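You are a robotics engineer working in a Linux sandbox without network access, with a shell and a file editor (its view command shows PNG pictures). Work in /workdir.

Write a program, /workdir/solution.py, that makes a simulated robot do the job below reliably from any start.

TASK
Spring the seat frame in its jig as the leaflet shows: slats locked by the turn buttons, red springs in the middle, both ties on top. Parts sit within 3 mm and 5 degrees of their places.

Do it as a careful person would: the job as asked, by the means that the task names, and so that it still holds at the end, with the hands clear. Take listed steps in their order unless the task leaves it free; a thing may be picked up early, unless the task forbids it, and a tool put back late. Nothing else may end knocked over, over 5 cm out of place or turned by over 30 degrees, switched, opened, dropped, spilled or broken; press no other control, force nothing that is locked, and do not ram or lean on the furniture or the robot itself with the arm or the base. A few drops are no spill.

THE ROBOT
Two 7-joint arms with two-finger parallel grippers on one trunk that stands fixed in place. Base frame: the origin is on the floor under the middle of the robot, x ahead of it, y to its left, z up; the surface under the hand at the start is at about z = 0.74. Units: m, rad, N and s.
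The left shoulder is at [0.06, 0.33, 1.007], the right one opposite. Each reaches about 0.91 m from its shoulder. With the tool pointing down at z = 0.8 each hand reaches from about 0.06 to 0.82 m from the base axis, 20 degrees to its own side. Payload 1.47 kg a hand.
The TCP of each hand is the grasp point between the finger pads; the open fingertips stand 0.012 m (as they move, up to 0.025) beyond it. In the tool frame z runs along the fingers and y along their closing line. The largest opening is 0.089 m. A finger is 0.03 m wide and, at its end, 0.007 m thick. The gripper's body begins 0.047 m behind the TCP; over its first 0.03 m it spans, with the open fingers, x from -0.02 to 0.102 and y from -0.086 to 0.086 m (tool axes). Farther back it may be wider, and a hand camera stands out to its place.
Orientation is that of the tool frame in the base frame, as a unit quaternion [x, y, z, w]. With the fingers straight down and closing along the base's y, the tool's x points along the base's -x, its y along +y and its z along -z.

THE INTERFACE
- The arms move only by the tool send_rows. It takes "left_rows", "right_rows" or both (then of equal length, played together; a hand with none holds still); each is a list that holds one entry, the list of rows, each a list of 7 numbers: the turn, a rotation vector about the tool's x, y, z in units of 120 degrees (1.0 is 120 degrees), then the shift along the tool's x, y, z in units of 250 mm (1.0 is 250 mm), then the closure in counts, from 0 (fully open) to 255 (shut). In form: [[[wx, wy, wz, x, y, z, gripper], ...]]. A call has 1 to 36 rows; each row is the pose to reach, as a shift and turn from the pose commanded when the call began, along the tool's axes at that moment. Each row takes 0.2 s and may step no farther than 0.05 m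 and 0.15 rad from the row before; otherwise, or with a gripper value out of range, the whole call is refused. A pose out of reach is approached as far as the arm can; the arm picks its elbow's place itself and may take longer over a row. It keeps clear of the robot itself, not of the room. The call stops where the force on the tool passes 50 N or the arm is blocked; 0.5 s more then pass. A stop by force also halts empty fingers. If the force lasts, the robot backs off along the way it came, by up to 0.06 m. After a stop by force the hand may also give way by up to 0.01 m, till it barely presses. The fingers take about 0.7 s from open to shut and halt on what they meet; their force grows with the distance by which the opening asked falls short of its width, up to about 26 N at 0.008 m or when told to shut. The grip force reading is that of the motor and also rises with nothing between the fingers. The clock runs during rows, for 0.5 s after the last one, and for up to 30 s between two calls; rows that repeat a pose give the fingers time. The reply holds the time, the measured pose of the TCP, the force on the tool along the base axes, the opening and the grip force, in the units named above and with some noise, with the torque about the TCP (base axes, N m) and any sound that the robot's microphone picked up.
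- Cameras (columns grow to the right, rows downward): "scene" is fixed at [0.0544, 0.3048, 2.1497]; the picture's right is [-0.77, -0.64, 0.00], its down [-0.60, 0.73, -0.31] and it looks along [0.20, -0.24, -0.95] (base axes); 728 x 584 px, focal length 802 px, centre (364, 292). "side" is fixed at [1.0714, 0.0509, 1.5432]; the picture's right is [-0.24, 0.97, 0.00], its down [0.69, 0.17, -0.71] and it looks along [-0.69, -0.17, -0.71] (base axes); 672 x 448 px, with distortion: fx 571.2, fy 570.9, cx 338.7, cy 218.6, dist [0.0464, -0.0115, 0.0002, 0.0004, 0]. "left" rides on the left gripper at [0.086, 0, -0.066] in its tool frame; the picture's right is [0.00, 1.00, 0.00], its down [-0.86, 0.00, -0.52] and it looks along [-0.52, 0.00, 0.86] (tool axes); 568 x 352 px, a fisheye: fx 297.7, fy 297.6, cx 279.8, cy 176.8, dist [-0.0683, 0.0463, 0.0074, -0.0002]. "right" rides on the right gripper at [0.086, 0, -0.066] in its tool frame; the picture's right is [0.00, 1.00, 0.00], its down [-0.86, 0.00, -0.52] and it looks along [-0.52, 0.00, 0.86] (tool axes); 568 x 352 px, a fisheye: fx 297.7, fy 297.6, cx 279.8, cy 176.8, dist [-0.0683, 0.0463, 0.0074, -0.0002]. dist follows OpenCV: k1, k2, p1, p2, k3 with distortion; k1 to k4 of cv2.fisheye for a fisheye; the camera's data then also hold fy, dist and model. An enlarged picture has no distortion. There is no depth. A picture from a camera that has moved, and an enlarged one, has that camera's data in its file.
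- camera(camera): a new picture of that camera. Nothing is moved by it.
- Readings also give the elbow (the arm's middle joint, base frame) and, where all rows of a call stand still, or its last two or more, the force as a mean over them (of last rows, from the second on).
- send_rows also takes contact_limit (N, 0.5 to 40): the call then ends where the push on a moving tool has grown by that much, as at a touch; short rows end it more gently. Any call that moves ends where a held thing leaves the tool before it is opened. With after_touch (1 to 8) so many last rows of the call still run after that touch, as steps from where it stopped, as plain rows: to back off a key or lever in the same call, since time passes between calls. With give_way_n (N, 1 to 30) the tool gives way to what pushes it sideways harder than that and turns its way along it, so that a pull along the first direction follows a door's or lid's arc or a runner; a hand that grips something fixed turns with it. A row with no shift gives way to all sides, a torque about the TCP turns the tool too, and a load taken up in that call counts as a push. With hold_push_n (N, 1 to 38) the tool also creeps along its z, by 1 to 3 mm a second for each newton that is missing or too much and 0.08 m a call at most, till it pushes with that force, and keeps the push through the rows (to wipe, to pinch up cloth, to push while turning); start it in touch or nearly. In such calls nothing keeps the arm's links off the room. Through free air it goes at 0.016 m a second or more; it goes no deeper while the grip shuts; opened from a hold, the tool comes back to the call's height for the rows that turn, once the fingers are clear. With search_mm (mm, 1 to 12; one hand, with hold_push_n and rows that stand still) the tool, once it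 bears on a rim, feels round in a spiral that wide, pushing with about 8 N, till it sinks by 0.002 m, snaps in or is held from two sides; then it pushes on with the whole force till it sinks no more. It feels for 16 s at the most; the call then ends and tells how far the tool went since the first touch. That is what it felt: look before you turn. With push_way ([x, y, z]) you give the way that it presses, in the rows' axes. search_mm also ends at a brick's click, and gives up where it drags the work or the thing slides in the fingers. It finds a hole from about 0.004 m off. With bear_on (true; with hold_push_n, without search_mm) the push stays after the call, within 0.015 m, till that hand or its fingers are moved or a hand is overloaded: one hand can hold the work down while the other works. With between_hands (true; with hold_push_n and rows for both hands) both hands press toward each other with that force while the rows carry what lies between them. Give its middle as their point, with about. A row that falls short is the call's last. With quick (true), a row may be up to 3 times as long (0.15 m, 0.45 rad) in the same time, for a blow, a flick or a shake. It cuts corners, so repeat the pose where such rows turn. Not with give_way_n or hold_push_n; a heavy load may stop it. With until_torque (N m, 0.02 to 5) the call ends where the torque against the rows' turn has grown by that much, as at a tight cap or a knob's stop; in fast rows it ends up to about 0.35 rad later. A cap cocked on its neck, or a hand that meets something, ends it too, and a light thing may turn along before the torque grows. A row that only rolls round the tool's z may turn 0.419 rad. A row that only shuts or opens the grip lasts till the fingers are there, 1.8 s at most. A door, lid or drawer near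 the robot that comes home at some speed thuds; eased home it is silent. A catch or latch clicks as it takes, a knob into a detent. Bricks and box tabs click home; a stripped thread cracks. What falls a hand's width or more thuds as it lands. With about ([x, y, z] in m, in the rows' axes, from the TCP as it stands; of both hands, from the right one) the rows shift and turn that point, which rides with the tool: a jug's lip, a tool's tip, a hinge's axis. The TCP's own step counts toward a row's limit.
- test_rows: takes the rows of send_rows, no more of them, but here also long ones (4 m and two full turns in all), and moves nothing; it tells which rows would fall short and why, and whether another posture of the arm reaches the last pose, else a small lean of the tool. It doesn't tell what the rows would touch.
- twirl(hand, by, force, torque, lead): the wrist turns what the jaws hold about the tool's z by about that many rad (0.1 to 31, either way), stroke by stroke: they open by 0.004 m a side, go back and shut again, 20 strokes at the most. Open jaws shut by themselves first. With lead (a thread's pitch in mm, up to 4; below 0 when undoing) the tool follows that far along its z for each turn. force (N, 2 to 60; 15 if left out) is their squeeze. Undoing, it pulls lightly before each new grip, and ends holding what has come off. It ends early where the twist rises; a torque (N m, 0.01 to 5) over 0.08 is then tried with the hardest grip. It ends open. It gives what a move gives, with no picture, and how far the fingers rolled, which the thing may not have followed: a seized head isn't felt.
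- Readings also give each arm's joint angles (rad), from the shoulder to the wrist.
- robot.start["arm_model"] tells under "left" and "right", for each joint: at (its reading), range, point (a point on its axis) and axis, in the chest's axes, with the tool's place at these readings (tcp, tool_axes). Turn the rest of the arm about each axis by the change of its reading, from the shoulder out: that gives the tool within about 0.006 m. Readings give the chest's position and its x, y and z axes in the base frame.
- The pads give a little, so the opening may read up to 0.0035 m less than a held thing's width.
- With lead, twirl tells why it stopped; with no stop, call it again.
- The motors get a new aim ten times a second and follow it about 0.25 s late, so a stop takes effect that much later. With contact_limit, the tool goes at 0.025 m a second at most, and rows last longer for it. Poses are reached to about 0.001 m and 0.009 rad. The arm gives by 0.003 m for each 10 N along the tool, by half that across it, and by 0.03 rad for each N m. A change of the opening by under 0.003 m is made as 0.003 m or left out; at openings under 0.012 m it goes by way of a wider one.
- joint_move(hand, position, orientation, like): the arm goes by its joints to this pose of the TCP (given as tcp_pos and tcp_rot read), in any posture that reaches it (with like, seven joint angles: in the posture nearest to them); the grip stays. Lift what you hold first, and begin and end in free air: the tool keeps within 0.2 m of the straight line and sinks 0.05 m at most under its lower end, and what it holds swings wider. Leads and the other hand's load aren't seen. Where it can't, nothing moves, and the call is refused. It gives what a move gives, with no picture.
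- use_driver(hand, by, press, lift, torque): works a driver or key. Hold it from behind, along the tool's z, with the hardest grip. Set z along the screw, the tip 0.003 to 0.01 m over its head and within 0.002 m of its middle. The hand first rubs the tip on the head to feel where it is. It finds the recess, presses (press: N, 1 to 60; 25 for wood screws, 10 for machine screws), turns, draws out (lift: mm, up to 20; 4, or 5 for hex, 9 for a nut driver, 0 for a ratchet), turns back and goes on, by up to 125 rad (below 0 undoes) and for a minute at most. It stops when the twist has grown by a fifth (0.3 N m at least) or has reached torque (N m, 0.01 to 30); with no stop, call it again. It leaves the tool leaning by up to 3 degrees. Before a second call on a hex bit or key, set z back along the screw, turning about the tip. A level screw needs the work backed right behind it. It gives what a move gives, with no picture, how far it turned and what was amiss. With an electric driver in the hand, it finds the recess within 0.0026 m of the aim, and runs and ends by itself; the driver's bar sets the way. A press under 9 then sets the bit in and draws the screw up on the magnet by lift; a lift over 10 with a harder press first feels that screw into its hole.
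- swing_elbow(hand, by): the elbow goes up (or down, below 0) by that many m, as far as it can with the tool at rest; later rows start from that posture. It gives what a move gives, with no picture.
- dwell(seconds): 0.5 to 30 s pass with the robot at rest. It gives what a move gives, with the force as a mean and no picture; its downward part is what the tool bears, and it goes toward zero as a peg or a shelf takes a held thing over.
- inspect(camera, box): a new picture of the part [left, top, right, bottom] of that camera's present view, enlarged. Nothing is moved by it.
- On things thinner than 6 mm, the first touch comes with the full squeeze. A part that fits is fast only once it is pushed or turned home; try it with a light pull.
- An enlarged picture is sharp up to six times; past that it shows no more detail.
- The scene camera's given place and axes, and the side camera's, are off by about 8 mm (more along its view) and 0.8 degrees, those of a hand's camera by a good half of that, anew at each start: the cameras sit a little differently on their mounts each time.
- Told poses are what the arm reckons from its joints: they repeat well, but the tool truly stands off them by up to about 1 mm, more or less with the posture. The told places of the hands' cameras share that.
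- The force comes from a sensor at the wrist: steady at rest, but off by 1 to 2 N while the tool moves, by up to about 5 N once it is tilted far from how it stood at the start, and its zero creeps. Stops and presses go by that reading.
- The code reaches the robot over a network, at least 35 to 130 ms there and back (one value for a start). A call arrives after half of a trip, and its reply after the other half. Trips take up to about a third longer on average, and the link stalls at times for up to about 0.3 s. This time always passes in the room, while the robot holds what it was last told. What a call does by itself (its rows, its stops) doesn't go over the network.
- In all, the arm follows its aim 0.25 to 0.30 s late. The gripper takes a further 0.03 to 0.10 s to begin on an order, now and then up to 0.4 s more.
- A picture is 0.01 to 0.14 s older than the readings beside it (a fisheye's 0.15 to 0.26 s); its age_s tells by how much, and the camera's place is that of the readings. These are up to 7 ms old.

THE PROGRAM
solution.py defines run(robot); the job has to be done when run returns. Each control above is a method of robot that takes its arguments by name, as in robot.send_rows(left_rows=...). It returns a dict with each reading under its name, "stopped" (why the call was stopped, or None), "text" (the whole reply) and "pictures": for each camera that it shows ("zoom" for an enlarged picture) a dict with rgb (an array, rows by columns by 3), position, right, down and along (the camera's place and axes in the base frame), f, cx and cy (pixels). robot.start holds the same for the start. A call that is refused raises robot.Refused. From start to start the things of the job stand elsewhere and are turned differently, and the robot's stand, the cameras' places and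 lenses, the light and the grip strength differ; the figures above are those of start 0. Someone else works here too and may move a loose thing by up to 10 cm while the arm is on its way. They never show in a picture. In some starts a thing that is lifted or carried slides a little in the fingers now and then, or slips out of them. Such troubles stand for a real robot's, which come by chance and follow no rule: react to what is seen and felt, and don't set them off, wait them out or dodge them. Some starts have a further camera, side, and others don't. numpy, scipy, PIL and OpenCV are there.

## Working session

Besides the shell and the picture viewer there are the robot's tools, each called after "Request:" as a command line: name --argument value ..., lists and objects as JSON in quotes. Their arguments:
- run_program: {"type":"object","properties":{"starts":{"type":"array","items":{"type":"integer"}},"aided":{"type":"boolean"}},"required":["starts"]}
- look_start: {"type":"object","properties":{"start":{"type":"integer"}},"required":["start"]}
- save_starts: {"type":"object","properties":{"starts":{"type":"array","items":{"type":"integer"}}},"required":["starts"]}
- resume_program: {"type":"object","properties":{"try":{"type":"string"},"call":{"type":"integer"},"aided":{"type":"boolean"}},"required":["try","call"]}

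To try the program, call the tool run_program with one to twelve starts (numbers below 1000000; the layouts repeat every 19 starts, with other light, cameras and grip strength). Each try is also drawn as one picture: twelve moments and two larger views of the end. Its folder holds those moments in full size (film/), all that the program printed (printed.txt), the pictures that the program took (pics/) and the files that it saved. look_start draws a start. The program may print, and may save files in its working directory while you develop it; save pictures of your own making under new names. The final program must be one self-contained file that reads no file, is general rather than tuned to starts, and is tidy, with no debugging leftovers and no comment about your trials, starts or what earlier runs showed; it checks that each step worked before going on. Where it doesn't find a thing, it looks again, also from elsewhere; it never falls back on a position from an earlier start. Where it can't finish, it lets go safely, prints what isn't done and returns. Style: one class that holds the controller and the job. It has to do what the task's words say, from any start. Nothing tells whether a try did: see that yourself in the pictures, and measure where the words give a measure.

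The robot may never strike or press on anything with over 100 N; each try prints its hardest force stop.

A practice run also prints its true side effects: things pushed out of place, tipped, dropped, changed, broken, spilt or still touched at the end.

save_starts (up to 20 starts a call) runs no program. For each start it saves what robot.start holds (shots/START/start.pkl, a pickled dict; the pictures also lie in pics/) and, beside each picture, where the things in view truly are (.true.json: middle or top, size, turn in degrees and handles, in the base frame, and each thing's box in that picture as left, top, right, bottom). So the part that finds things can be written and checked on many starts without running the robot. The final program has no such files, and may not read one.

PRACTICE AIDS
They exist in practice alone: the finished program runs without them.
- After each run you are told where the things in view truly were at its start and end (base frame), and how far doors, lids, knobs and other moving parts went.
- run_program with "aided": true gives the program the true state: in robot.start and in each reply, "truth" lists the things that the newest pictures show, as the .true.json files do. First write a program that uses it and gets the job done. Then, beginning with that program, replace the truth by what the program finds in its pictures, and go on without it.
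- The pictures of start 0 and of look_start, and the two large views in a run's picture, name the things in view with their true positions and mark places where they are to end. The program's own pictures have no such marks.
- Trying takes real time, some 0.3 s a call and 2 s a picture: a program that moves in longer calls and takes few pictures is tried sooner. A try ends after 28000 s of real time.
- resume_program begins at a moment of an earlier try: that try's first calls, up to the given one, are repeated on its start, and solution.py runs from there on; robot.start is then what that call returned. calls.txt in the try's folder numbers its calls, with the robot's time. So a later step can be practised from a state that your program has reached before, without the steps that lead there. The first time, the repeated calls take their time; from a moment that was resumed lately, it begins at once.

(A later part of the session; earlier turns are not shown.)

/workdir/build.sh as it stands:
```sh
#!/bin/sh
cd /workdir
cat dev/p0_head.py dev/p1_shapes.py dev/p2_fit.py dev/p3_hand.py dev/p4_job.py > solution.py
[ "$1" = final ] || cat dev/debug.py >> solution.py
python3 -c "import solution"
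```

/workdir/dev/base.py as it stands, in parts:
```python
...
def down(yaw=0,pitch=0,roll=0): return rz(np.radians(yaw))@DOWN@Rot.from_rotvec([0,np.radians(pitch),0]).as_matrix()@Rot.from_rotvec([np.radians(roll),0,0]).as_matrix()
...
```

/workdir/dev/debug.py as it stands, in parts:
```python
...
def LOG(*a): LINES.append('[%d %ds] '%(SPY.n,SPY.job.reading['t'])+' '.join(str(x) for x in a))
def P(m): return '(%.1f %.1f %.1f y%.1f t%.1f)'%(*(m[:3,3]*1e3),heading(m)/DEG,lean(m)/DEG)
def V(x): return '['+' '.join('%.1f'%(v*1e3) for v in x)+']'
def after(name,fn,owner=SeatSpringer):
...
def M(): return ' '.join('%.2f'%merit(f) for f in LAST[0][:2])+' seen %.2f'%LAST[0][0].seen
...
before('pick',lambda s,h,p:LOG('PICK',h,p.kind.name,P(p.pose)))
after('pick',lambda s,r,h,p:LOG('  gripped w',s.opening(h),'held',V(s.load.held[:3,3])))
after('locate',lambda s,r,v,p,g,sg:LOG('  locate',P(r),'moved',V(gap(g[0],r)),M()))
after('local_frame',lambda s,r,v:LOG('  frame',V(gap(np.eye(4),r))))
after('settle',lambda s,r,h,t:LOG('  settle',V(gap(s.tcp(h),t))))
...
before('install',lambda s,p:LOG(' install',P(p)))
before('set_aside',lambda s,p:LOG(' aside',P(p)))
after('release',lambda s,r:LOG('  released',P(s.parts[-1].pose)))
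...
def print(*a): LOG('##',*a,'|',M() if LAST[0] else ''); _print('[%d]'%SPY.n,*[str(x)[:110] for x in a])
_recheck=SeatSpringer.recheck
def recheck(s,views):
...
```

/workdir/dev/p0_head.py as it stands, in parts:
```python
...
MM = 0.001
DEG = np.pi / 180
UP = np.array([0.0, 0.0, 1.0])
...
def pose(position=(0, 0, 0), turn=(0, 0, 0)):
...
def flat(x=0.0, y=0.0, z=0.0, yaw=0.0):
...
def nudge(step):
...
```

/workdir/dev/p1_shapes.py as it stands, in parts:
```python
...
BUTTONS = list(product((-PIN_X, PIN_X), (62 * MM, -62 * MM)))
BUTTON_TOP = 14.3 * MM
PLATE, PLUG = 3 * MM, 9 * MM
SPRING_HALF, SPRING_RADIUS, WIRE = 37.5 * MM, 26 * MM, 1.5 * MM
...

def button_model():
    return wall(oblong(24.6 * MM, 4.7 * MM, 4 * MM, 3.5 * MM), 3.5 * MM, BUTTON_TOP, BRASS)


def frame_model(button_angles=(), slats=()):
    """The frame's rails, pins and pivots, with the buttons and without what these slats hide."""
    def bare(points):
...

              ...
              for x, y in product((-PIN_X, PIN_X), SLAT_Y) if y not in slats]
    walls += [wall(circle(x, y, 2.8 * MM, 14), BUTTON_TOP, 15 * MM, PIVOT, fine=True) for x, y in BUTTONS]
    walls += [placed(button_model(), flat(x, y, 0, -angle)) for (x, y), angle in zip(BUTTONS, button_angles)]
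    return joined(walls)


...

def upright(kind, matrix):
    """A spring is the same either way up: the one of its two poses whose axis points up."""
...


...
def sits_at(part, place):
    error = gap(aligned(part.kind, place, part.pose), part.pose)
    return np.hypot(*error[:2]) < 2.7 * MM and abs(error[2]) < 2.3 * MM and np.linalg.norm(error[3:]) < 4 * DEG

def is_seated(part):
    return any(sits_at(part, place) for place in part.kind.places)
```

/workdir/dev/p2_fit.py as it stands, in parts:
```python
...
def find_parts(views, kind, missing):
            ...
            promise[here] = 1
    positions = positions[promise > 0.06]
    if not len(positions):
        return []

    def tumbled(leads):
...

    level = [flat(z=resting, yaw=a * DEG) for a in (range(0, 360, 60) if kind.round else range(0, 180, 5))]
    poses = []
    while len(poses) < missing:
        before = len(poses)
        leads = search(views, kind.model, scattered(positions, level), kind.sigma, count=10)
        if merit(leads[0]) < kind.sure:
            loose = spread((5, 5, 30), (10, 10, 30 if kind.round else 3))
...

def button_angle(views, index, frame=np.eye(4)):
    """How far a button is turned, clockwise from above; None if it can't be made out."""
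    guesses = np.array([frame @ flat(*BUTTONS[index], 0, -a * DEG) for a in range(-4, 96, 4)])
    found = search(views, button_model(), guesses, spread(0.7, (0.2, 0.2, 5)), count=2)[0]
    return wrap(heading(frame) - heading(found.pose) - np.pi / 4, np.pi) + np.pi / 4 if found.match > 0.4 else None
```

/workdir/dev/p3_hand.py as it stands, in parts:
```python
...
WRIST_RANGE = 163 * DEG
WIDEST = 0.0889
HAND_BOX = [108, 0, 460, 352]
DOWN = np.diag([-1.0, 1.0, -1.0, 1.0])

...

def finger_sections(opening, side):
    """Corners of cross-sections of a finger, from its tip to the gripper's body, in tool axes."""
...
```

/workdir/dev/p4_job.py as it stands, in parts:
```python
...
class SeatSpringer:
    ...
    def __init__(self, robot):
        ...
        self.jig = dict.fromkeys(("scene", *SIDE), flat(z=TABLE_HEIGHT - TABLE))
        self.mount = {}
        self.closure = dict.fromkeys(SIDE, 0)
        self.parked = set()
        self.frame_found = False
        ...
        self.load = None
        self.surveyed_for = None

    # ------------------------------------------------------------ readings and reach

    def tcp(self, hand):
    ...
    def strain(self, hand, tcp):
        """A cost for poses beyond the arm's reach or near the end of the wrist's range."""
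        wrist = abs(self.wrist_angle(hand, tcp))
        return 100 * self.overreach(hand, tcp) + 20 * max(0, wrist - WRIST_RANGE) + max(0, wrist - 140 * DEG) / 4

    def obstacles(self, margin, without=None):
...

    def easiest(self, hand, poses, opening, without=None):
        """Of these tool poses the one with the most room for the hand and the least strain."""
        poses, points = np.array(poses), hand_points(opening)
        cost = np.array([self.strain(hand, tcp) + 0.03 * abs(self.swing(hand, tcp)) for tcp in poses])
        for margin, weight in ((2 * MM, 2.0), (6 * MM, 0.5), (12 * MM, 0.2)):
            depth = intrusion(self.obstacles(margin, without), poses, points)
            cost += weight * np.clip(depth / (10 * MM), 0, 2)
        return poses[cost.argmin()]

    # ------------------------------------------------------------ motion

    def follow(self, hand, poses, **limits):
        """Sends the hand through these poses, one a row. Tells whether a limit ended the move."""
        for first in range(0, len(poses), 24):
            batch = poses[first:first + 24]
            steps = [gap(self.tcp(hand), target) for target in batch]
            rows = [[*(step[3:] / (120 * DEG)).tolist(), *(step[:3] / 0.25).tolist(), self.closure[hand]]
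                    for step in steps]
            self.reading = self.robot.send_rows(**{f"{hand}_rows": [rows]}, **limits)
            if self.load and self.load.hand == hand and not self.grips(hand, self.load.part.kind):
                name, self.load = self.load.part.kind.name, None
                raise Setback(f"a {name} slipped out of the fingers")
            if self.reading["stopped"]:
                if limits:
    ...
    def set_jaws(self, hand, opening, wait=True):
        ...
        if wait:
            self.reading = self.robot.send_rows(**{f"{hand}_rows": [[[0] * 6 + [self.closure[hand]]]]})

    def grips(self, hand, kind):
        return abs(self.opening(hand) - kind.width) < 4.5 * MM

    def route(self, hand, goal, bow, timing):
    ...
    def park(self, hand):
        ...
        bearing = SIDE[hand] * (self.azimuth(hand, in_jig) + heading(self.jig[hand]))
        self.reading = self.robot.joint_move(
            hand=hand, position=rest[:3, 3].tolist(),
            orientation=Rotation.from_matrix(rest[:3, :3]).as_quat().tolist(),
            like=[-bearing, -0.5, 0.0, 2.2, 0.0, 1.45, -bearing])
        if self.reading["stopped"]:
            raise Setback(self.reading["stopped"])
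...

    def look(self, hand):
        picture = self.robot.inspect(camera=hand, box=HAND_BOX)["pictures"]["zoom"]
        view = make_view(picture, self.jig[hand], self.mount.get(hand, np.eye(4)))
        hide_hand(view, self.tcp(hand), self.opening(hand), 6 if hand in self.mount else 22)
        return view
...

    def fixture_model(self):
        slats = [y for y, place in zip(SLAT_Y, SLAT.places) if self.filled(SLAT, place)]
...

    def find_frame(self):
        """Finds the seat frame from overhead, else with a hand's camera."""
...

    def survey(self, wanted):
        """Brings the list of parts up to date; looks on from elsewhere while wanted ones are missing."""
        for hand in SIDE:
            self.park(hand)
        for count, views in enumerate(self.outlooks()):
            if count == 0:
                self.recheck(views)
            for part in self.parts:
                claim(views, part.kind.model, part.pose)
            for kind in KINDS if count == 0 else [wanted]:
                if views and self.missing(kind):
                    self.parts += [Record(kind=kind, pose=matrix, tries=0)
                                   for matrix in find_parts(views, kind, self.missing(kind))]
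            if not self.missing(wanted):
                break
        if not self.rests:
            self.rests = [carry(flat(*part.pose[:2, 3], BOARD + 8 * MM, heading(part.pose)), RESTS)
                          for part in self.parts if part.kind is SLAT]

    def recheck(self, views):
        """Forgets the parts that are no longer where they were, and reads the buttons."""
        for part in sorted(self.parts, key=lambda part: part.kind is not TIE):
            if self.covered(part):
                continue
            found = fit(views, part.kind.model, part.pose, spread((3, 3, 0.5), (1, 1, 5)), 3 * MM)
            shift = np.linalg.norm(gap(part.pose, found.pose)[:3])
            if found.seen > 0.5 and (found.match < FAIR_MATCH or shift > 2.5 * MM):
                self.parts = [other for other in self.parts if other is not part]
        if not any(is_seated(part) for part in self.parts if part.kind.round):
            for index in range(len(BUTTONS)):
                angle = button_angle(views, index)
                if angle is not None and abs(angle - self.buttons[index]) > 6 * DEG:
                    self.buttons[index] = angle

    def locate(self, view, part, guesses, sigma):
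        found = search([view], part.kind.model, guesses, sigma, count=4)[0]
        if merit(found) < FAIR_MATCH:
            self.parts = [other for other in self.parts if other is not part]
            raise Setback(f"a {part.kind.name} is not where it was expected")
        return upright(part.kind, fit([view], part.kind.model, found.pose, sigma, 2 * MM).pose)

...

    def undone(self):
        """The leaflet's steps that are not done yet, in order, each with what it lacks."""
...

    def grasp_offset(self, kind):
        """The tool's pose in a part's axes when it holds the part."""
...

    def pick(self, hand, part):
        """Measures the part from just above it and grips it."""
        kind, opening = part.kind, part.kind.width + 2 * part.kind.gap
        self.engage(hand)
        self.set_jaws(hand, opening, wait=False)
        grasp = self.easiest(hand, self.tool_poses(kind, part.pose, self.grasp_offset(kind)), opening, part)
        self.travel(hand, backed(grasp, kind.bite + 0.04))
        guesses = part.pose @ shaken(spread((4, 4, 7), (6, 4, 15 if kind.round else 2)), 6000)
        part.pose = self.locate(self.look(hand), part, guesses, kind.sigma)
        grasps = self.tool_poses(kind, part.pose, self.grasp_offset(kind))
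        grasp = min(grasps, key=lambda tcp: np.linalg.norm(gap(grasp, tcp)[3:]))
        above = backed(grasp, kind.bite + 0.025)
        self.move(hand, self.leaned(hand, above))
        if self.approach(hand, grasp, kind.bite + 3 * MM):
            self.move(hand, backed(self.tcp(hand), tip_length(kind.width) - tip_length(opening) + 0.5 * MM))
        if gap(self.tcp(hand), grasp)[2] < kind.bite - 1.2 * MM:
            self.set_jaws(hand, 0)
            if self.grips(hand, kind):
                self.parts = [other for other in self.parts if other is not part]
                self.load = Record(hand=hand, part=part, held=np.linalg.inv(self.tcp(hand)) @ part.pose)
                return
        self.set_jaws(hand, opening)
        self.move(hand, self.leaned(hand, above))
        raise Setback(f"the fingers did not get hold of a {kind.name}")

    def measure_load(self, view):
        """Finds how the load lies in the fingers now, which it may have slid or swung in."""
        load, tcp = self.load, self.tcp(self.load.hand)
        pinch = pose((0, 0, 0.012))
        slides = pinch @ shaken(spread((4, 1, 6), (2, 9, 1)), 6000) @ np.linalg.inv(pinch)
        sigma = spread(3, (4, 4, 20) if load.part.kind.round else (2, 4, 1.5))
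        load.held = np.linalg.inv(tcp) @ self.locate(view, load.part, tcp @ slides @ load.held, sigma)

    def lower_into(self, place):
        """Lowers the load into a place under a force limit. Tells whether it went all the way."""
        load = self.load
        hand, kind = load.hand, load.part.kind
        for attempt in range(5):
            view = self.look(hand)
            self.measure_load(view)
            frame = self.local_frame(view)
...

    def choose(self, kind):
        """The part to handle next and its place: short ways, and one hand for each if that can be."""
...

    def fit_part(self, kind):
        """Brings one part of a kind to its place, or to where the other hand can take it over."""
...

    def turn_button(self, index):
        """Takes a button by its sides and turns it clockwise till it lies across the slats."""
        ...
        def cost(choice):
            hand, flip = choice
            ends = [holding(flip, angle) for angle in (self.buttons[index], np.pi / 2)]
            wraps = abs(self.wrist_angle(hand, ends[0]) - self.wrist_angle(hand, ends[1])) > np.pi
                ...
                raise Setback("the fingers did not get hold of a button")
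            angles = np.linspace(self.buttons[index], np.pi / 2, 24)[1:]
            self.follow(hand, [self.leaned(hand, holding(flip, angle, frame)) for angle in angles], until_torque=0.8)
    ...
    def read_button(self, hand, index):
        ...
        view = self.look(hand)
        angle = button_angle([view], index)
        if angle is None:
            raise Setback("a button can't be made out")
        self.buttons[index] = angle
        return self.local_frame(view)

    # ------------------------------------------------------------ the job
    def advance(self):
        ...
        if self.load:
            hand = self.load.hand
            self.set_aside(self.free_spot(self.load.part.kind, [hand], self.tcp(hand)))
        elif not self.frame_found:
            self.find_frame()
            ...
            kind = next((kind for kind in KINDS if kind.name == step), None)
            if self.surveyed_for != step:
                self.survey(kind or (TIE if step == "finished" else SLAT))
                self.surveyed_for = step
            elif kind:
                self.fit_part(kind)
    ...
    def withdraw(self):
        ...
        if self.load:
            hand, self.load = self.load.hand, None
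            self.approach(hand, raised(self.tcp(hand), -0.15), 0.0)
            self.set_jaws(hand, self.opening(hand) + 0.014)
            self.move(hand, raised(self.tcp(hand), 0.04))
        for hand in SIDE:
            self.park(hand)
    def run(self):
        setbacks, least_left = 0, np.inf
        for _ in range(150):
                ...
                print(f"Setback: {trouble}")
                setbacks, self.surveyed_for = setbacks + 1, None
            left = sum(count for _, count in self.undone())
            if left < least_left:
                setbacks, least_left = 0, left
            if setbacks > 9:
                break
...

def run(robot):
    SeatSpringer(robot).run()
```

```bash
cd /workdir && cp -r dev dev_v1 && python3 - <<'EOF'
import re
def sub(path, old, new, count=1):
    s=open(path).read(); assert s.count(old)>=1,(path,old); open(path,'w').write(s.replace(old,new,count))
P1,P2,P3,P4='dev/p1_shapes.py','dev/p2_fit.py','dev/p3_hand.py','dev/p4_job.py'

# ---- shapes
sub(P1,'''def button_model():
    return wall(oblong(24.6 * MM, 4.7 * MM, 4 * MM, 3.5 * MM), 3.5 * MM, BUTTON_TOP, BRASS)
''','''def pivot_model():
    return wall(circle(0, 0, 2.8 * MM, 14), BUTTON_TOP, 15 * MM, PIVOT, fine=True)


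def button_model():
    return joined([wall(oblong(24.6 * MM, 4.7 * MM, 4 * MM, 3.5 * MM), 3.5 * MM, BUTTON_TOP, BRASS), pivot_model()])
''')
sub(P1,'''def frame_model(button_angles=(), slats=()):
    """The frame's rails, pins and pivots, with the buttons and without what these slats hide."""''','''def frame_model(button_angles, slats):
    """The frame's rails, pins and buttons (at an angle of None, the pivot alone), less what slats hide."""''')
sub(P1,'''    walls += [wall(circle(x, y, 2.8 * MM, 14), BUTTON_TOP, 15 * MM, PIVOT, fine=True) for x, y in BUTTONS]
    walls += [placed(button_model(), flat(x, y, 0, -angle)) for (x, y), angle in zip(BUTTONS, button_angles)]
''','''    walls += [placed(pivot_model(), flat(x, y)) if angle is None else placed(button_model(), flat(x, y, 0, -angle))
              for (x, y), angle in zip(BUTTONS, button_angles)]
''')
sub(P1,'''BUTTON_TOP = 14.3 * MM
''','''BUTTON_TOP, LOCKED = 14.3 * MM, np.pi / 2
''')
sub(P1,"np.hypot(*error[:2]) < 2.7 * MM","np.hypot(*error[:2]) < 2.5 * MM")
sub(P1,'''    return any(sits_at(part, place) for place in part.kind.places)
''','''    return any(sits_at(part, place) for place in part.kind.places)


def is_astray(part):
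    """Whether a part lies over the frame without sitting in a place of its own."""
    over_frame = np.all(abs(carry(part.pose, part.kind.body)[:, :2]) < FRAME_HALF, axis=1)
    return over_frame.any() and not is_seated(part)
''')

# ---- fitting
sub(P2,'''    positions = positions[promise > 0.06]
    if not len(positions):
        return []
''','''    positions = np.r_[positions[promise > 0.06], [(0, 0)]]
''')
sub(P2,'''    level = [flat(z=resting, yaw=a * DEG) for a in (range(0, 360, 60) if kind.round else range(0, 180, 5))]
    poses = []
    while len(poses) < missing:
        before = len(poses)
        leads = search(views, kind.model, scattered(positions, level), kind.sigma, count=10)
''','''    turns = [flat(yaw=a * DEG) for a in (range(0, 360, 60) if kind.round else range(0, 180, 5))]
    level = np.r_[scattered(positions, [raised(turn, resting) for turn in turns]),
                  [place @ turn for place in kind.places for turn in turns]]
    poses = []
    while len(poses) < missing:
        before = len(poses)
        leads = search(views, kind.model, level, kind.sigma, count=10)
''')
s=open(P2).read(); i=s.index('def button_angle')
open(P2,'w').write(s[:i]+'''def button_angle(views, index, frame=np.eye(4)):
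    """How far a button is turned, clockwise from above; None if it can't be made out."""
    model, sigma = button_model(), spread((1.2, 1.2, 0.5), (0.2, 0.2, 5))
    guesses = np.array([frame @ flat(*BUTTONS[index], 0, -angle) for angle in np.linspace(0, LOCKED, 19)])
    fits = search(views, model, guesses, sigma, count=3) + [fit(views, model, end, sigma) for end in guesses[[0, -1]]]
    found = max(fits, key=merit)
    if merit(found) < FAIR_MATCH:
        return None
    angle = wrap(heading(frame) - heading(found.pose) - LOCKED / 2, np.pi) + LOCKED / 2
    return 0.0 if angle < 5 * DEG else LOCKED if angle > LOCKED - 5 * DEG else angle
''')

# ---- hand geometry
sub(P3,'''def finger_sections(opening, side):''','''def grasp_offset(kind):
    """The tool's pose in a part's axes when it holds the part."""
    return tool(0, 0, kind.grip_top - kind.bite + tip_length(kind.width), 0)


def tool_poses(kind, matrix, offset):
    """The tool poses that go with a part's pose, one for each turn that its symmetry allows."""
    return np.array([matrix @ flat(yaw=a * DEG) @ offset for a in range(0, 360, 10 if kind.round else 180)])


def grasps(kind, matrix):
    """Tool poses that grip a part. A toppled spring is taken across an end ring, aslant or from above."""
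    if not kind.round or lean(matrix) < SQUARE:
        return tool_poses(kind, matrix, grasp_offset(kind))
    poses, depth = [], grasp_offset(kind)[2, 3] - (SPRING_HALF - WIRE)
    for end in (1, -1) if lean(matrix) > 75 * DEG else (1,):
        axis = end * matrix[:3, 2]
        ring, yaw = matrix[:3, 3] + (SPRING_HALF - WIRE) * axis, np.arctan2(axis[1], axis[0])
        poses += [backed(tool(*ring, yaw + turn, pitch), depth)
                  for turn, pitch in ((0, min(lean(matrix), 45 * DEG)), (0, 0), (np.pi, 0))]
    return np.array(poses)


def slant(held):
    """The angle between the tool's axis and that of a part with this pose in the tool's axes."""
    return np.arccos(min(abs(held[2, 2]), 1.0))


def stance(kind, held):
    """The tool's pose, in the axes of a part standing on the board, for setting that part down.

    A spring held aslant is let go leaning, so that it rocks onto its base; one held
    crosswise is laid on its side.
    """
    offset = np.linalg.inv(DOWN @ upright(kind, DOWN @ held))
    if not kind.round or slant(held) < SQUARE:
        return offset
    tilt = np.pi / 2 if slant(held) > CROSSWISE else min(slant(held) - SQUARE, 24 * DEG)
    hinge = np.cross(UP, offset[:3, 2])
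    lift = SPRING_HALF * (np.cos(tilt) - 1) + SPRING_RADIUS * np.sin(tilt)
    return pose(lift * UP, tilt * hinge / np.linalg.norm(hinge)) @ offset


def finger_sections(opening, side):''')
sub(P3,'''WIDEST = 0.0889
''','''WIDEST = 0.0889
SQUARE, CROSSWISE = 18 * DEG, 58 * DEG
''')

# ---- controller
sub(P4,'''        self.mount = {}
''','''        self.mount = {}
        self.drift = {hand: np.zeros(6) for hand in SIDE}
''')
sub(P4,'''        self.surveyed_for = None

''','''        self.surveyed_for = None
        self.setbacks = 0

''')
sub(P4,'''        """A cost for poses beyond the arm's reach or near the end of the wrist's range."""
        wrist = abs(self.wrist_angle(hand, tcp))
        return 100 * self.overreach(hand, tcp) + 20 * max(0, wrist - WRIST_RANGE) + max(0, wrist - 140 * DEG) / 4
''','''        """A cost for poses beyond the arm's reach or near the ends of the wrist's ranges."""
        wrist, azimuth = abs(self.wrist_angle(hand, tcp)), self.azimuth(hand, tcp)
        inward = -tcp[:2, 2] @ (np.cos(azimuth), np.sin(azimuth))
        return (100 * self.overreach(hand, tcp) + 3 * max(0, inward - 0.35)
                + 20 * max(0, wrist - WRIST_RANGE) + max(0, wrist - 140 * DEG) / 4)

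    def reaches(self, hand, kind, matrix):
        return self.overreach(hand, raised(flat(*matrix[:3, 3]) @ grasp_offset(kind), 0.02)) == 0
''')
sub(P4,'''    def easiest(self, hand, poses, opening, without=None):
        """Of these tool poses the one with the most room for the hand and the least strain."""
        poses, points = np.array(poses), hand_points(opening)
        cost = np.array([self.strain(hand, tcp) + 0.03 * abs(self.swing(hand, tcp)) for tcp in poses])
        for margin, weight in ((2 * MM, 2.0), (6 * MM, 0.5), (12 * MM, 0.2)):
            depth = intrusion(self.obstacles(margin, without), poses, points)
            cost += weight * np.clip(depth / (10 * MM), 0, 2)
        return poses[cost.argmin()]
''','''    def costs(self, hand, poses, part):
        """How cramped and strained these tool poses are. After setbacks chance varies the choice."""
        points = hand_points(part.kind.width + 2 * part.kind.gap)
        cost = np.array([self.strain(hand, tcp) + 0.03 * abs(self.swing(hand, tcp)) for tcp in poses])
        for margin, weight in ((2 * MM, 2.0), (6 * MM, 0.5), (12 * MM, 0.2)):
            depth = intrusion(self.obstacles(margin, without=part), poses, points)
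            cost += weight * np.clip(depth / (10 * MM), 0, 2)
        return cost + 0.5 * max(0, self.setbacks - 1) * RANDOM.random(len(poses))
''')
sub(P4,'''    def follow(self, hand, poses, **limits):
        """Sends the hand through these poses, one a row. Tells whether a limit ended the move."""
        for first in range(0, len(poses), 24):
            batch = poses[first:first + 24]
''','''    def note(self, reply):
        """Keeps a reply's readings, and makes sure that the load is still in the fingers."""
        self.reading = reply
        if self.load and self.opening(self.load.hand) < 4 * MM:
            name, self.load = self.load.part.kind.name, None
            raise Setback(f"a {name} slipped out of the fingers")

    def follow(self, hand, poses, **limits):
        """Sends the hand through these poses, one a row. Tells whether a limit ended the move."""
        for first in range(0, len(poses), 24):
            batch = poses[first:first + 24] + poses[-1:] * (2 if first + 24 >= len(poses) else 0)
''')
sub(P4,'''            self.reading = self.robot.send_rows(**{f"{hand}_rows": [rows]}, **limits)
            if self.load and self.load.hand == hand and not self.grips(hand, self.load.part.kind):
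                name, self.load = self.load.part.kind.name, None
                raise Setback(f"a {name} slipped out of the fingers")
''','''            self.note(self.robot.send_rows(**{f"{hand}_rows": [rows]}, **limits))
''')
sub(P4,'''            self.reading = self.robot.send_rows(**{f"{hand}_rows": [[[0] * 6 + [self.closure[hand]]]]})

    def grips(self, hand, kind):
        return abs(self.opening(hand) - kind.width) < 4.5 * MM
''','''            self.note(self.robot.send_rows(**{f"{hand}_rows": [[[0] * 6 + [self.closure[hand]]]]}))

    def grip(self, hand, width):
        """Shuts the fingers. Tells whether they have met something of this width."""
        self.set_jaws(hand, 0)
        return abs(self.opening(hand) - width) < 4 * MM
''')
sub(P4,'''        self.reading = self.robot.joint_move(
            hand=hand, position=rest[:3, 3].tolist(),
            orientation=Rotation.from_matrix(rest[:3, :3]).as_quat().tolist(),
            like=[-bearing, -0.5, 0.0, 2.2, 0.0, 1.45, -bearing])
''','''        self.note(self.robot.joint_move(hand=hand, position=rest[:3, 3].tolist(),
                                        orientation=Rotation.from_matrix(rest[:3, :3]).as_quat().tolist(),
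                                        like=[-bearing, -0.5, 0.0, 2.2, 0.0, 1.45, -bearing]))
''')
sub(P4,'''    def look(self, hand):
''','''    def look(self, hand):
        """A picture from a hand's camera, taken once the arm has come to rest."""
        self.note(self.robot.dwell(seconds=0.5))
''')
s=open(P4).read()
i=s.index('    def fixture_model(self)'); j=s.index('    def find_frame(self)')
s=s[:i]+'''    def fixture_model(self, unknown_button=None):
        angles = [None if index == unknown_button else angle for index, angle in enumerate(self.buttons)]
        return frame_model(angles, [y for y, place in zip(SLAT_Y, SLAT.places) if self.filled(SLAT, place)])

    def local_frame(self, hand, view, unknown_button=None):
        """The frame's pose in a hand's picture: it has play in the jig, and the arm has its errors."""
        expected, sigma = nudge(self.drift[hand]), spread((1, 1, 0.6), (0.08, 0.08, 0.25))
        found = fit([view], self.fixture_model(unknown_button), expected, sigma)
        if found.match < 0.33 or found.seen < 0.1:
            return expected
        self.drift[hand] += 0.4 * gap(expected, found.pose)
        return found.pose

'''+s[j:]
i=s.index('    def survey(self'); j=s.index('    def undone(self)')
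s=s[:i]+'''    def survey(self, wanted):
        """Brings the list of parts up to date; looks on from elsewhere while wanted ones are missing."""
        for hand in SIDE:
            self.park(hand)
        outlooks = self.outlooks()
        views = next(outlooks)
        for kind in reversed(KINDS):
            self.parts = [part for part in self.parts if part.kind is not kind or self.still_there(views, part)]
            self.discover(views, kind)
        if not any(part.kind.round and is_seated(part) for part in self.parts):
            for index, known in enumerate(self.buttons):
                angle = button_angle(views, index)
                if angle is not None and abs(angle - known) > 20 * DEG:
                    self.buttons[index] = angle
        while self.missing(wanted) and (views := next(outlooks, None)) is not None:
            self.discover(views, wanted)
        if not self.rests:
            self.rests = [carry(flat(*part.pose[:2, 3], BOARD + 8 * MM, heading(part.pose)), RESTS)
                          for part in self.parts if part.kind is SLAT]

    def discover(self, views, kind):
        """Adds the missing parts of a kind that these views show."""
        if views and self.missing(kind):
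            for view in views:
                view.taken[:] = 0
            for part in self.parts:
                claim(views, part.kind.model, part.pose)
            self.parts += [Part(kind, matrix) for matrix in find_parts(views, kind, self.missing(kind))]

    def still_there(self, views, part):
        """Whether a known part is where it was, as far as these views can tell."""
        if is_seated(part) and self.covered(part):
            return True
        found = fit(views, part.kind.model, part.pose, spread((3, 3, 0.5), (1, 1, 5)))
        return found.seen < 0.5 or (found.match > FAIR_MATCH and apart(part.pose, found.pose) < 4.5 * MM)

    # ------------------------------------------------------------ the state of the job

    def missing(self, kind):
        return len(kind.places) - sum(part.kind is kind for part in self.parts)

    def filled(self, kind, place):
        return any(part.kind is kind and sits_at(part, place) for part in self.parts)

    def empty_places(self, kind):
        return [place for place in kind.places if not self.filled(kind, place)]

    def open_buttons(self):
        return [index for index, angle in enumerate(self.buttons) if angle < LOCKED]

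    def covered(self, part):
        """Whether a part is hidden from above by another one, or is a slat locked in."""
        if part.kind is SLAT and not self.open_buttons():
            return True
        for other in self.parts:
            body = carry(other.pose, other.kind.body)
            nearest = np.linalg.norm(body[:, :2] - part.pose[:2, 3], axis=1).min()
            if other.pose[2, 3] > part.pose[2, 3] + 15 * MM and nearest < 15 * MM:
                return True
        return False

'''+s[j:]
i=s.index('    def grasp_offset(self'); j=s.index('    def choose(self')
s=s[:i]+'''    def pick(self, hand, part):
        """Measures the part from just above it and grips it, unless it proves to be seated."""
        kind, opening = part.kind, part.kind.width + 2 * part.kind.gap
        self.engage(hand)
        self.set_jaws(hand, opening, wait=False)
        options = grasps(kind, part.pose)
        crosswise = np.array([slant(np.linalg.inv(tcp) @ part.pose) > CROSSWISE for tcp in options])
        grasp = options[np.argmin(self.costs(hand, options, part) + 1.5 * crosswise)]
        self.travel(hand, backed(grasp, kind.bite + 0.04))
        view = self.look(hand)
        guesses = part.pose @ shaken(spread((4, 4, 7), (6, 4, 15 if kind.round else 2)), 6000)
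        measured = self.locate(view, part, guesses)
        if is_astray(part):
            part.pose = np.linalg.inv(self.local_frame(hand, view)) @ measured
            if is_seated(part):
                return
        part.pose = measured
        grasp = min(grasps(kind, measured), key=lambda tcp: np.linalg.norm(gap(grasp, tcp)[3:]))
        above = self.leaned(hand, backed(grasp, kind.bite + 0.025))
        self.move(hand, above)
        if self.approach(hand, grasp, kind.bite + 3 * MM):
            self.move(hand, backed(self.tcp(hand), tip_length(kind.width) - tip_length(opening) + 0.5 * MM))
        if gap(self.tcp(hand), grasp)[2] > kind.bite - 1.2 * MM or not self.grip(hand, kind.width):
            self.set_jaws(hand, opening)
            self.move(hand, above)
            raise Setback(f"the fingers did not get hold of a {kind.name}")
        centred = grasp @ nudge(gap(grasp, self.tcp(hand)) * (1, 0, 1, 0, 1, 0))
        self.parts.remove(part)
        self.load = Record(hand=hand, part=part, held=np.linalg.inv(centred) @ measured)

    def locate(self, view, part, guesses):
        """A part's pose in a hand's picture. The part is forgotten if it isn't near the guesses."""
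        found = search([view], part.kind.model, guesses, part.kind.sigma, count=4)[0]
        if merit(found) < FAIR_MATCH:
            self.parts.remove(part)
            raise Setback(f"a {part.kind.name} is not where it was expected")
        return upright(part.kind, fit([view], part.kind.model, found.pose, part.kind.sigma, 2 * MM).pose)

    def measure_load(self, view):
        """Finds how the load lies in the fingers, where it may have slid. Tells whether it shows."""
        kind, held, tcp = self.load.part.kind, self.load.held, self.tcp(self.load.hand)
        firm = spread(0.8, (1.5, 1.5, 10)) if kind.round else spread((0.8, 0.5, 0.8), 0.4)
        loose = spread(3, (4, 4, 20)) if kind.round else spread((3, 0.5, 3), (2, 4, 0.5))
        found, pinch = fit([view], kind.model, tcp @ held, firm, 3 * MM), pose((0, 0, 0.012))
        for size in (1, 3):
            slides = pinch @ shaken(size * spread((4, 0.2, 5), (1, 8, 0.2)), 6000 * size) @ np.linalg.inv(pinch)
            slid = search([view], kind.model, tcp @ slides @ held, loose, count=4)[0]
            if merit(slid) > merit(found) + 0.08:
                found = fit([view], kind.model, slid.pose, loose, 2 * MM)
            if merit(found) > FAIR_MATCH:
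                self.load.held = np.linalg.inv(tcp) @ found.pose
                return True
        return False

    def carry_to(self, matrix, offset, height):
        """Carries the load to this height above a pose, where the tool will have this offset."""
        hand, part = self.load.hand, self.load.part
        targets = tool_poses(part.kind, matrix, offset)
        self.travel(hand, raised(targets[self.costs(hand, targets, part).argmin()], height))

    def lower_into(self, place):
        """Lowers the load into a place under a force limit. Tells whether it went all the way."""
        load = self.load
        hand, part, kind = load.hand, load.part, load.part.kind
        for attempt in range(5):
            view = self.look(hand)
            if not self.measure_load(view) or slant(load.held) > SQUARE:
                return False
            frame = self.local_frame(hand, view)
            part.pose = np.linalg.inv(frame) @ self.tcp(hand) @ load.held
            if attempt:
                if sits_at(part, place):
                    return True
                self.move(hand, raised(self.tcp(hand), kind.entry + 4 * MM - (part.pose - place)[2, 3]))
            feel = flat(yaw=2.1 * attempt) @ flat(0.9 * MM * (attempt > 1)) @ flat(yaw=-2.1 * attempt)
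            target = frame @ aligned(kind, place, part.pose) @ feel @ np.linalg.inv(load.held)
            self.settle(hand, raised(target, kind.entry + 2.5 * MM))
            self.approach(hand, raised(target, -2 * MM), 0.02)
            part.pose = np.linalg.inv(frame) @ self.tcp(hand) @ load.held
            if sits_at(part, place):
                return True
        return False

    def let_go(self):
        """Opens the fingers and draws them clear of the load."""
        hand, kind, self.load = self.load.hand, self.load.part.kind, None
        self.set_jaws(hand, kind.width + 2 * kind.gap)
        self.move(hand, self.leaned(hand, backed(self.tcp(hand), kind.bite + 0.03)), 0.012)

    def release(self):
        """Lets go of the load and measures where it has come to rest."""
        hand, part = self.load.hand, self.load.part
        part.pose = upright(part.kind, self.tcp(hand) @ self.load.held)
        self.parts.append(part)
        self.let_go()
        view = self.look(hand)
        guesses = part.pose @ shaken(spread(3, (3, 3, 10 if part.kind.round else 1)), 2000)
        part.pose = np.linalg.inv(self.local_frame(hand, view)) @ self.locate(view, part, guesses)

    def install(self, place):
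        kind = self.load.part.kind
        self.carry_to(place, np.linalg.inv(self.load.held), kind.entry + 0.015)
        if not self.lower_into(place):
            raise Setback(f"a {kind.name} won't go into its place")
        self.release()
        if not self.filled(kind, place):
            raise Setback(f"a {kind.name} did not stay in its place")

    def free_spot(self, kind, near, room):
        """A clear place on the board, close to a pose, that both hands reach."""
        turns = [flat(z=BOARD - kind.base, yaw=a) for a in ((0,) if kind.round else (0, np.pi / 2))]
        poses = scattered(spots(*BOARD_CORNERS, 0.01), turns).astype(float)
        cost = np.linalg.norm(poses[:, :2, 3] - near[:2, 3], axis=1) + 10 * off_board(poses[:, :2, 3], 0.045)
        for margin, weight in ((6 * MM, 5.0), (14 * MM, 0.3), (24 * MM, 0.1)):
            cost += weight * (intrusion(self.obstacles(margin), poses, kind.body[::7]) > 2 * MM)
        cost += 0.5 * (intrusion(self.obstacles(room), poses, kind.body[::7]) > 0.05)
        cost += 5 * np.all(abs(poses[:, :2, 3]) < FRAME_HALF, axis=1)
        for index in cost.argsort()[:np.sum(cost < 5)]:
            if all(self.reaches(hand, kind, raised(poses[index], 0.04)) for hand in SIDE):
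                return poses[index]
        raise Setback(f"there is no room to put a {kind.name} down")

    def set_aside(self):
        """Puts the load down on a clear spot of the board, upright if the way it is held allows."""
        hand, kind = self.load.hand, self.load.part.kind
        room = 0.07 if slant(self.load.held) > CROSSWISE else 0.02
        spot = self.free_spot(kind, self.tcp(hand), room)
        self.carry_to(spot, stance(kind, self.load.held), 0.025)
        self.measure_load(self.look(hand))
        target = min(tool_poses(kind, spot, stance(kind, self.load.held)),
                     key=lambda tcp: np.linalg.norm(gap(self.tcp(hand), tcp)[3:]))
        self.move(hand, raised(target, 0.018))
        self.approach(hand, raised(target, -3 * MM), 0.014)
        if slant(self.load.held) < SQUARE:
            self.release()
        else:
            self.let_go()
            self.surveyed_for = None

'''+s[j:]
i=s.index('    def fit_part(self'); j=s.index('    def turn_button(self')
s=s[:i]+'''    def nearest_hand(self, hands, *poses):
        return min(hands, key=lambda hand: max(np.linalg.norm(self.arm(hand, tool(*p[:3, 3], 0))) for p in poses))

    def fit_part(self, kind):
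        """Brings one part of a kind to its place, or picks it up to be set aside for a new grip."""
        part, place = self.choose(kind)
        able = [hand for hand in SIDE if self.reaches(hand, kind, part.pose) and self.reaches(hand, kind, place)]
        self.pick(self.nearest_hand(able, part.pose, place) if able else self.nearest_hand(SIDE, part.pose), part)
        if able and self.load and slant(self.load.held) < SQUARE:
            self.install(place)

'''+s[j:]
open(P4,'w').write(s)
sub(P4,"for angle in (self.buttons[index], np.pi / 2)]","for angle in (self.buttons[index], LOCKED)]")
sub(P4,'''            self.set_jaws(hand, 0)
            if abs(self.opening(hand) - 10 * MM) > 3 * MM:
''','''            if not self.grip(hand, 10 * MM):
''')
sub(P4,"np.linspace(self.buttons[index], np.pi / 2, 24)[1:]","np.linspace(self.buttons[index], LOCKED, 24)[1:]")
sub(P4,'''        angle = button_angle([view], index)
        if angle is None:
            raise Setback("a button can't be made out")
        self.buttons[index] = angle
        return self.local_frame(view)
''','''        frame = self.local_frame(hand, view, unknown_button=index)
        angle = button_angle([view], index, frame)
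        if angle is None:
            raise Setback("a button can't be made out")
        self.buttons[index] = angle
        return frame
''')
sub(P4,'''            hand = self.load.hand
            self.set_aside(self.free_spot(self.load.part.kind, [hand], self.tcp(hand)))
''','''            self.set_aside()
''')
sub(P4,'''            if self.surveyed_for != step:
                self.survey(kind or (TIE if step == "finished" else SLAT))
                self.surveyed_for = step
''','''            strays = [part for part in self.parts if is_astray(part) and part.kind is not kind]
            if self.surveyed_for != step:
                self.survey(kind or (TIE if step == "finished" else SLAT))
                self.surveyed_for = step
            elif strays:
                part = max(strays, key=lambda part: part.pose[2, 3])
                self.pick(self.nearest_hand(SIDE, part.pose), part)
''')
sub(P4,'''            hand, self.load = self.load.hand, None
            self.approach(hand, raised(self.tcp(hand), -0.15), 0.0)
            self.set_jaws(hand, self.opening(hand) + 0.014)
            self.move(hand, raised(self.tcp(hand), 0.04))
''','''            self.approach(self.load.hand, raised(self.tcp(self.load.hand), -0.15), 0.0)
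            self.let_go()
''')
sub(P4,"setbacks, least_left = 0, np.inf","least_left = np.inf")
sub(P4,"setbacks, self.surveyed_for = setbacks + 1, None","self.setbacks, self.surveyed_for = self.setbacks + 1, None")
sub(P4,"setbacks, least_left = 0, left","self.setbacks, least_left = 0, left")
sub(P4,"if setbacks > 9","if self.setbacks > 9")
sub(P1,'''def upright(kind, matrix):''','''class Part:
    """One loose or seated part, with its last known pose."""

    def __init__(self, kind, matrix):
        self.kind, self.pose = kind, matrix


def upright(kind, matrix):''')

# ---- harness
D='dev/debug.py'
sub(D,"after('pick',lambda s,r,h,p:LOG('  gripped w',s.opening(h),'held',V(s.load.held[:3,3])))","after('pick',lambda s,r,h,p:LOG('  gripped w',s.opening(h),'held',s.load and V(s.load.held[:3,3])))")
sub(D,"lambda s,r,v,p,g,sg:LOG('  locate'","lambda s,r,v,p,g:LOG('  locate'")
sub(D,"after('local_frame',lambda s,r,v:","after('local_frame',lambda s,r,*a,**k:")
sub(D,"before('set_aside',lambda s,p:LOG(' aside',P(p)))","after('free_spot',lambda s,r,*a:LOG(' aside',P(r),'slant %.0f'%(slant(s.load.held)/DEG)))\nbefore('measure_load',lambda s,v:setattr(s,'_h',s.load.held))\nafter('measure_load',lambda s,r,v:LOG('  load',r,'moved',V(gap(s._h,s.load.held)),M()))")
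s=open(D).read(); i=s.index('_recheck=Seat'); j=s.index('def run(robot)')
s=s[:i]+'''_still=SeatSpringer.still_there
def still_there(s,views,p):
    r=_still(s,views,p)
    if not r:
        f=fit(views,p.kind.model,p.pose,spread((3,3,0.5),(1,1,5))); LOG('  forgot',p.kind.name,P(p.pose),'%.2f/%.1f'%(f.match,apart(p.pose,f.pose)*1e3))
    return r
SeatSpringer.still_there=still_there
'''+s[j:]
open(D,'w').write(s)
EOF
./build.sh && cat > dev/t_stance.py <<'EOF'
from tools import *
g=load(); globals().update(g)
k=RED_SPRING
for th in (10,30,60,90):
    T=flat(0,0,0,0.7)@pose(turn=(0,th*DEG,0))@flat(yaw=1.1)
    for tcp in grasps(k,T)[:6 if th>20 else 1]:
        held=np.linalg.inv(tcp)@T; st=stance(k,held); pp=st@held
        print(th,'tool lean %.0f slant %.0f -> tool lean %.0f camside dz %.2f part lean %.0f low %.1f tcp z %.0f'%(lean(tcp@DOWN)/DEG,slant(held)/DEG,lean(st@DOWN)/DEG,st[2,0],lean(upright(k,pp))/DEG,carry(pp,k.body)[:,2].min()*1e3,st[2,3]*1e3))
EOF
cd dev && python3 t_stance.py
```

```text
10 tool lean 10 slant 0 -> tool lean 0 camside dz 0.00 part lean 0 low -37.5 tcp z 42
30 tool lean 30 slant 0 -> tool lean 0 camside dz -0.00 part lean 0 low -37.5 tcp z 42
30 tool lean 0 slant 30 -> tool lean 18 camside dz -0.31 part lean 12 low -37.5 tcp z 45
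30 tool lean 0 slant 30 -> tool lean 18 camside dz 0.31 part lean 12 low -37.5 tcp z 45
60 tool lean 45 slant 15 -> tool lean 15 camside dz -0.26 part lean 0 low -37.5 tcp z 41
60 tool lean 0 slant 60 -> tool lean 30 camside dz 0.50 part lean 90 low -37.5 tcp z -7
60 tool lean 0 slant 60 -> tool lean 30 camside dz -0.50 part lean 90 low -37.5 tcp z -7
90 tool lean 45 slant 45 -> tool lean 21 camside dz -0.36 part lean 24 low -37.5 tcp z 46
90 tool lean 0 slant 90 -> tool lean 0 camside dz 0.00 part lean 90 low -37.5 tcp z -6
90 tool lean 0 slant 90 -> tool lean 0 camside dz -0.00 part lean 90 low -37.5 tcp z -6
90 tool lean 45 slant 45 -> tool lean 21 camside dz -0.36 part lean 24 low -37.5 tcp z 46
90 tool lean 0 slant 90 -> tool lean 0 camside dz -0.00 part lean 90 low -37.5 tcp z -6
90 tool lean 0 slant 90 -> tool lean 0 camside dz 0.00 part lean 90 low -37.5 tcp z -6
```

```bash
cd /workdir && python3 - <<'EOF'
def sub(path, old, new, count=1):
    s=open(path).read(); assert s.count(old)>=1,(path,old); open(path,'w').write(s.replace(old,new,count))
P4='dev/p4_job.py'
sub(P4,'''        able = [hand for hand in SIDE if self.reaches(hand, kind, part.pose) and self.reaches(hand, kind, place)]
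''','''        placers = [hand for hand in SIDE if self.reaches(hand, kind, place)] or [self.nearest_hand(SIDE, place)]
        able = [hand for hand in placers if self.reaches(hand, kind, part.pose)]
''')
EOF
./build.sh; cat > dev/summ.py <<'EOF'
import sys,re,glob
for d in sorted(glob.glob(f'/workdir/runs/{sys.argv[1]}_start*'),key=lambda d:int(d.split('start')[-1])):
    L=open(d+'/log.txt').read().split('\n'); ev=[]; err={}; tgt=None; kind=None
    for l in L:
        if 'PICK' in l: kind=l.split()[4]; tgt=None
        if ' install' in l: tgt=[float(x) for x in re.search(r'\((\S+) (\S+) (\S+)',l).groups()]
        if 'released' in l and tgt:
            p=[float(x) for x in re.search(r'\((\S+) (\S+) (\S+)',l).groups()]
            err.setdefault(kind,[]).append(((p[0]-tgt[0])**2+(p[1]-tgt[1])**2)**.5)
        if '##' in l or 'forgot' in l or 'STOP' in l or 'Traceback' in l: ev.append(l[:140])
    print(d.split('/')[-1],{k:'%.1f/%.1f'%(sum(v)/len(v),max(v)) for k,v in err.items()},'asides',sum(' aside' in l for l in L),L[-2])
    for e in ev[:int(sys.argv[2]) if len(sys.argv)>2 else 12]: print('    ',e)
EOF
```

```text
(no output)
```

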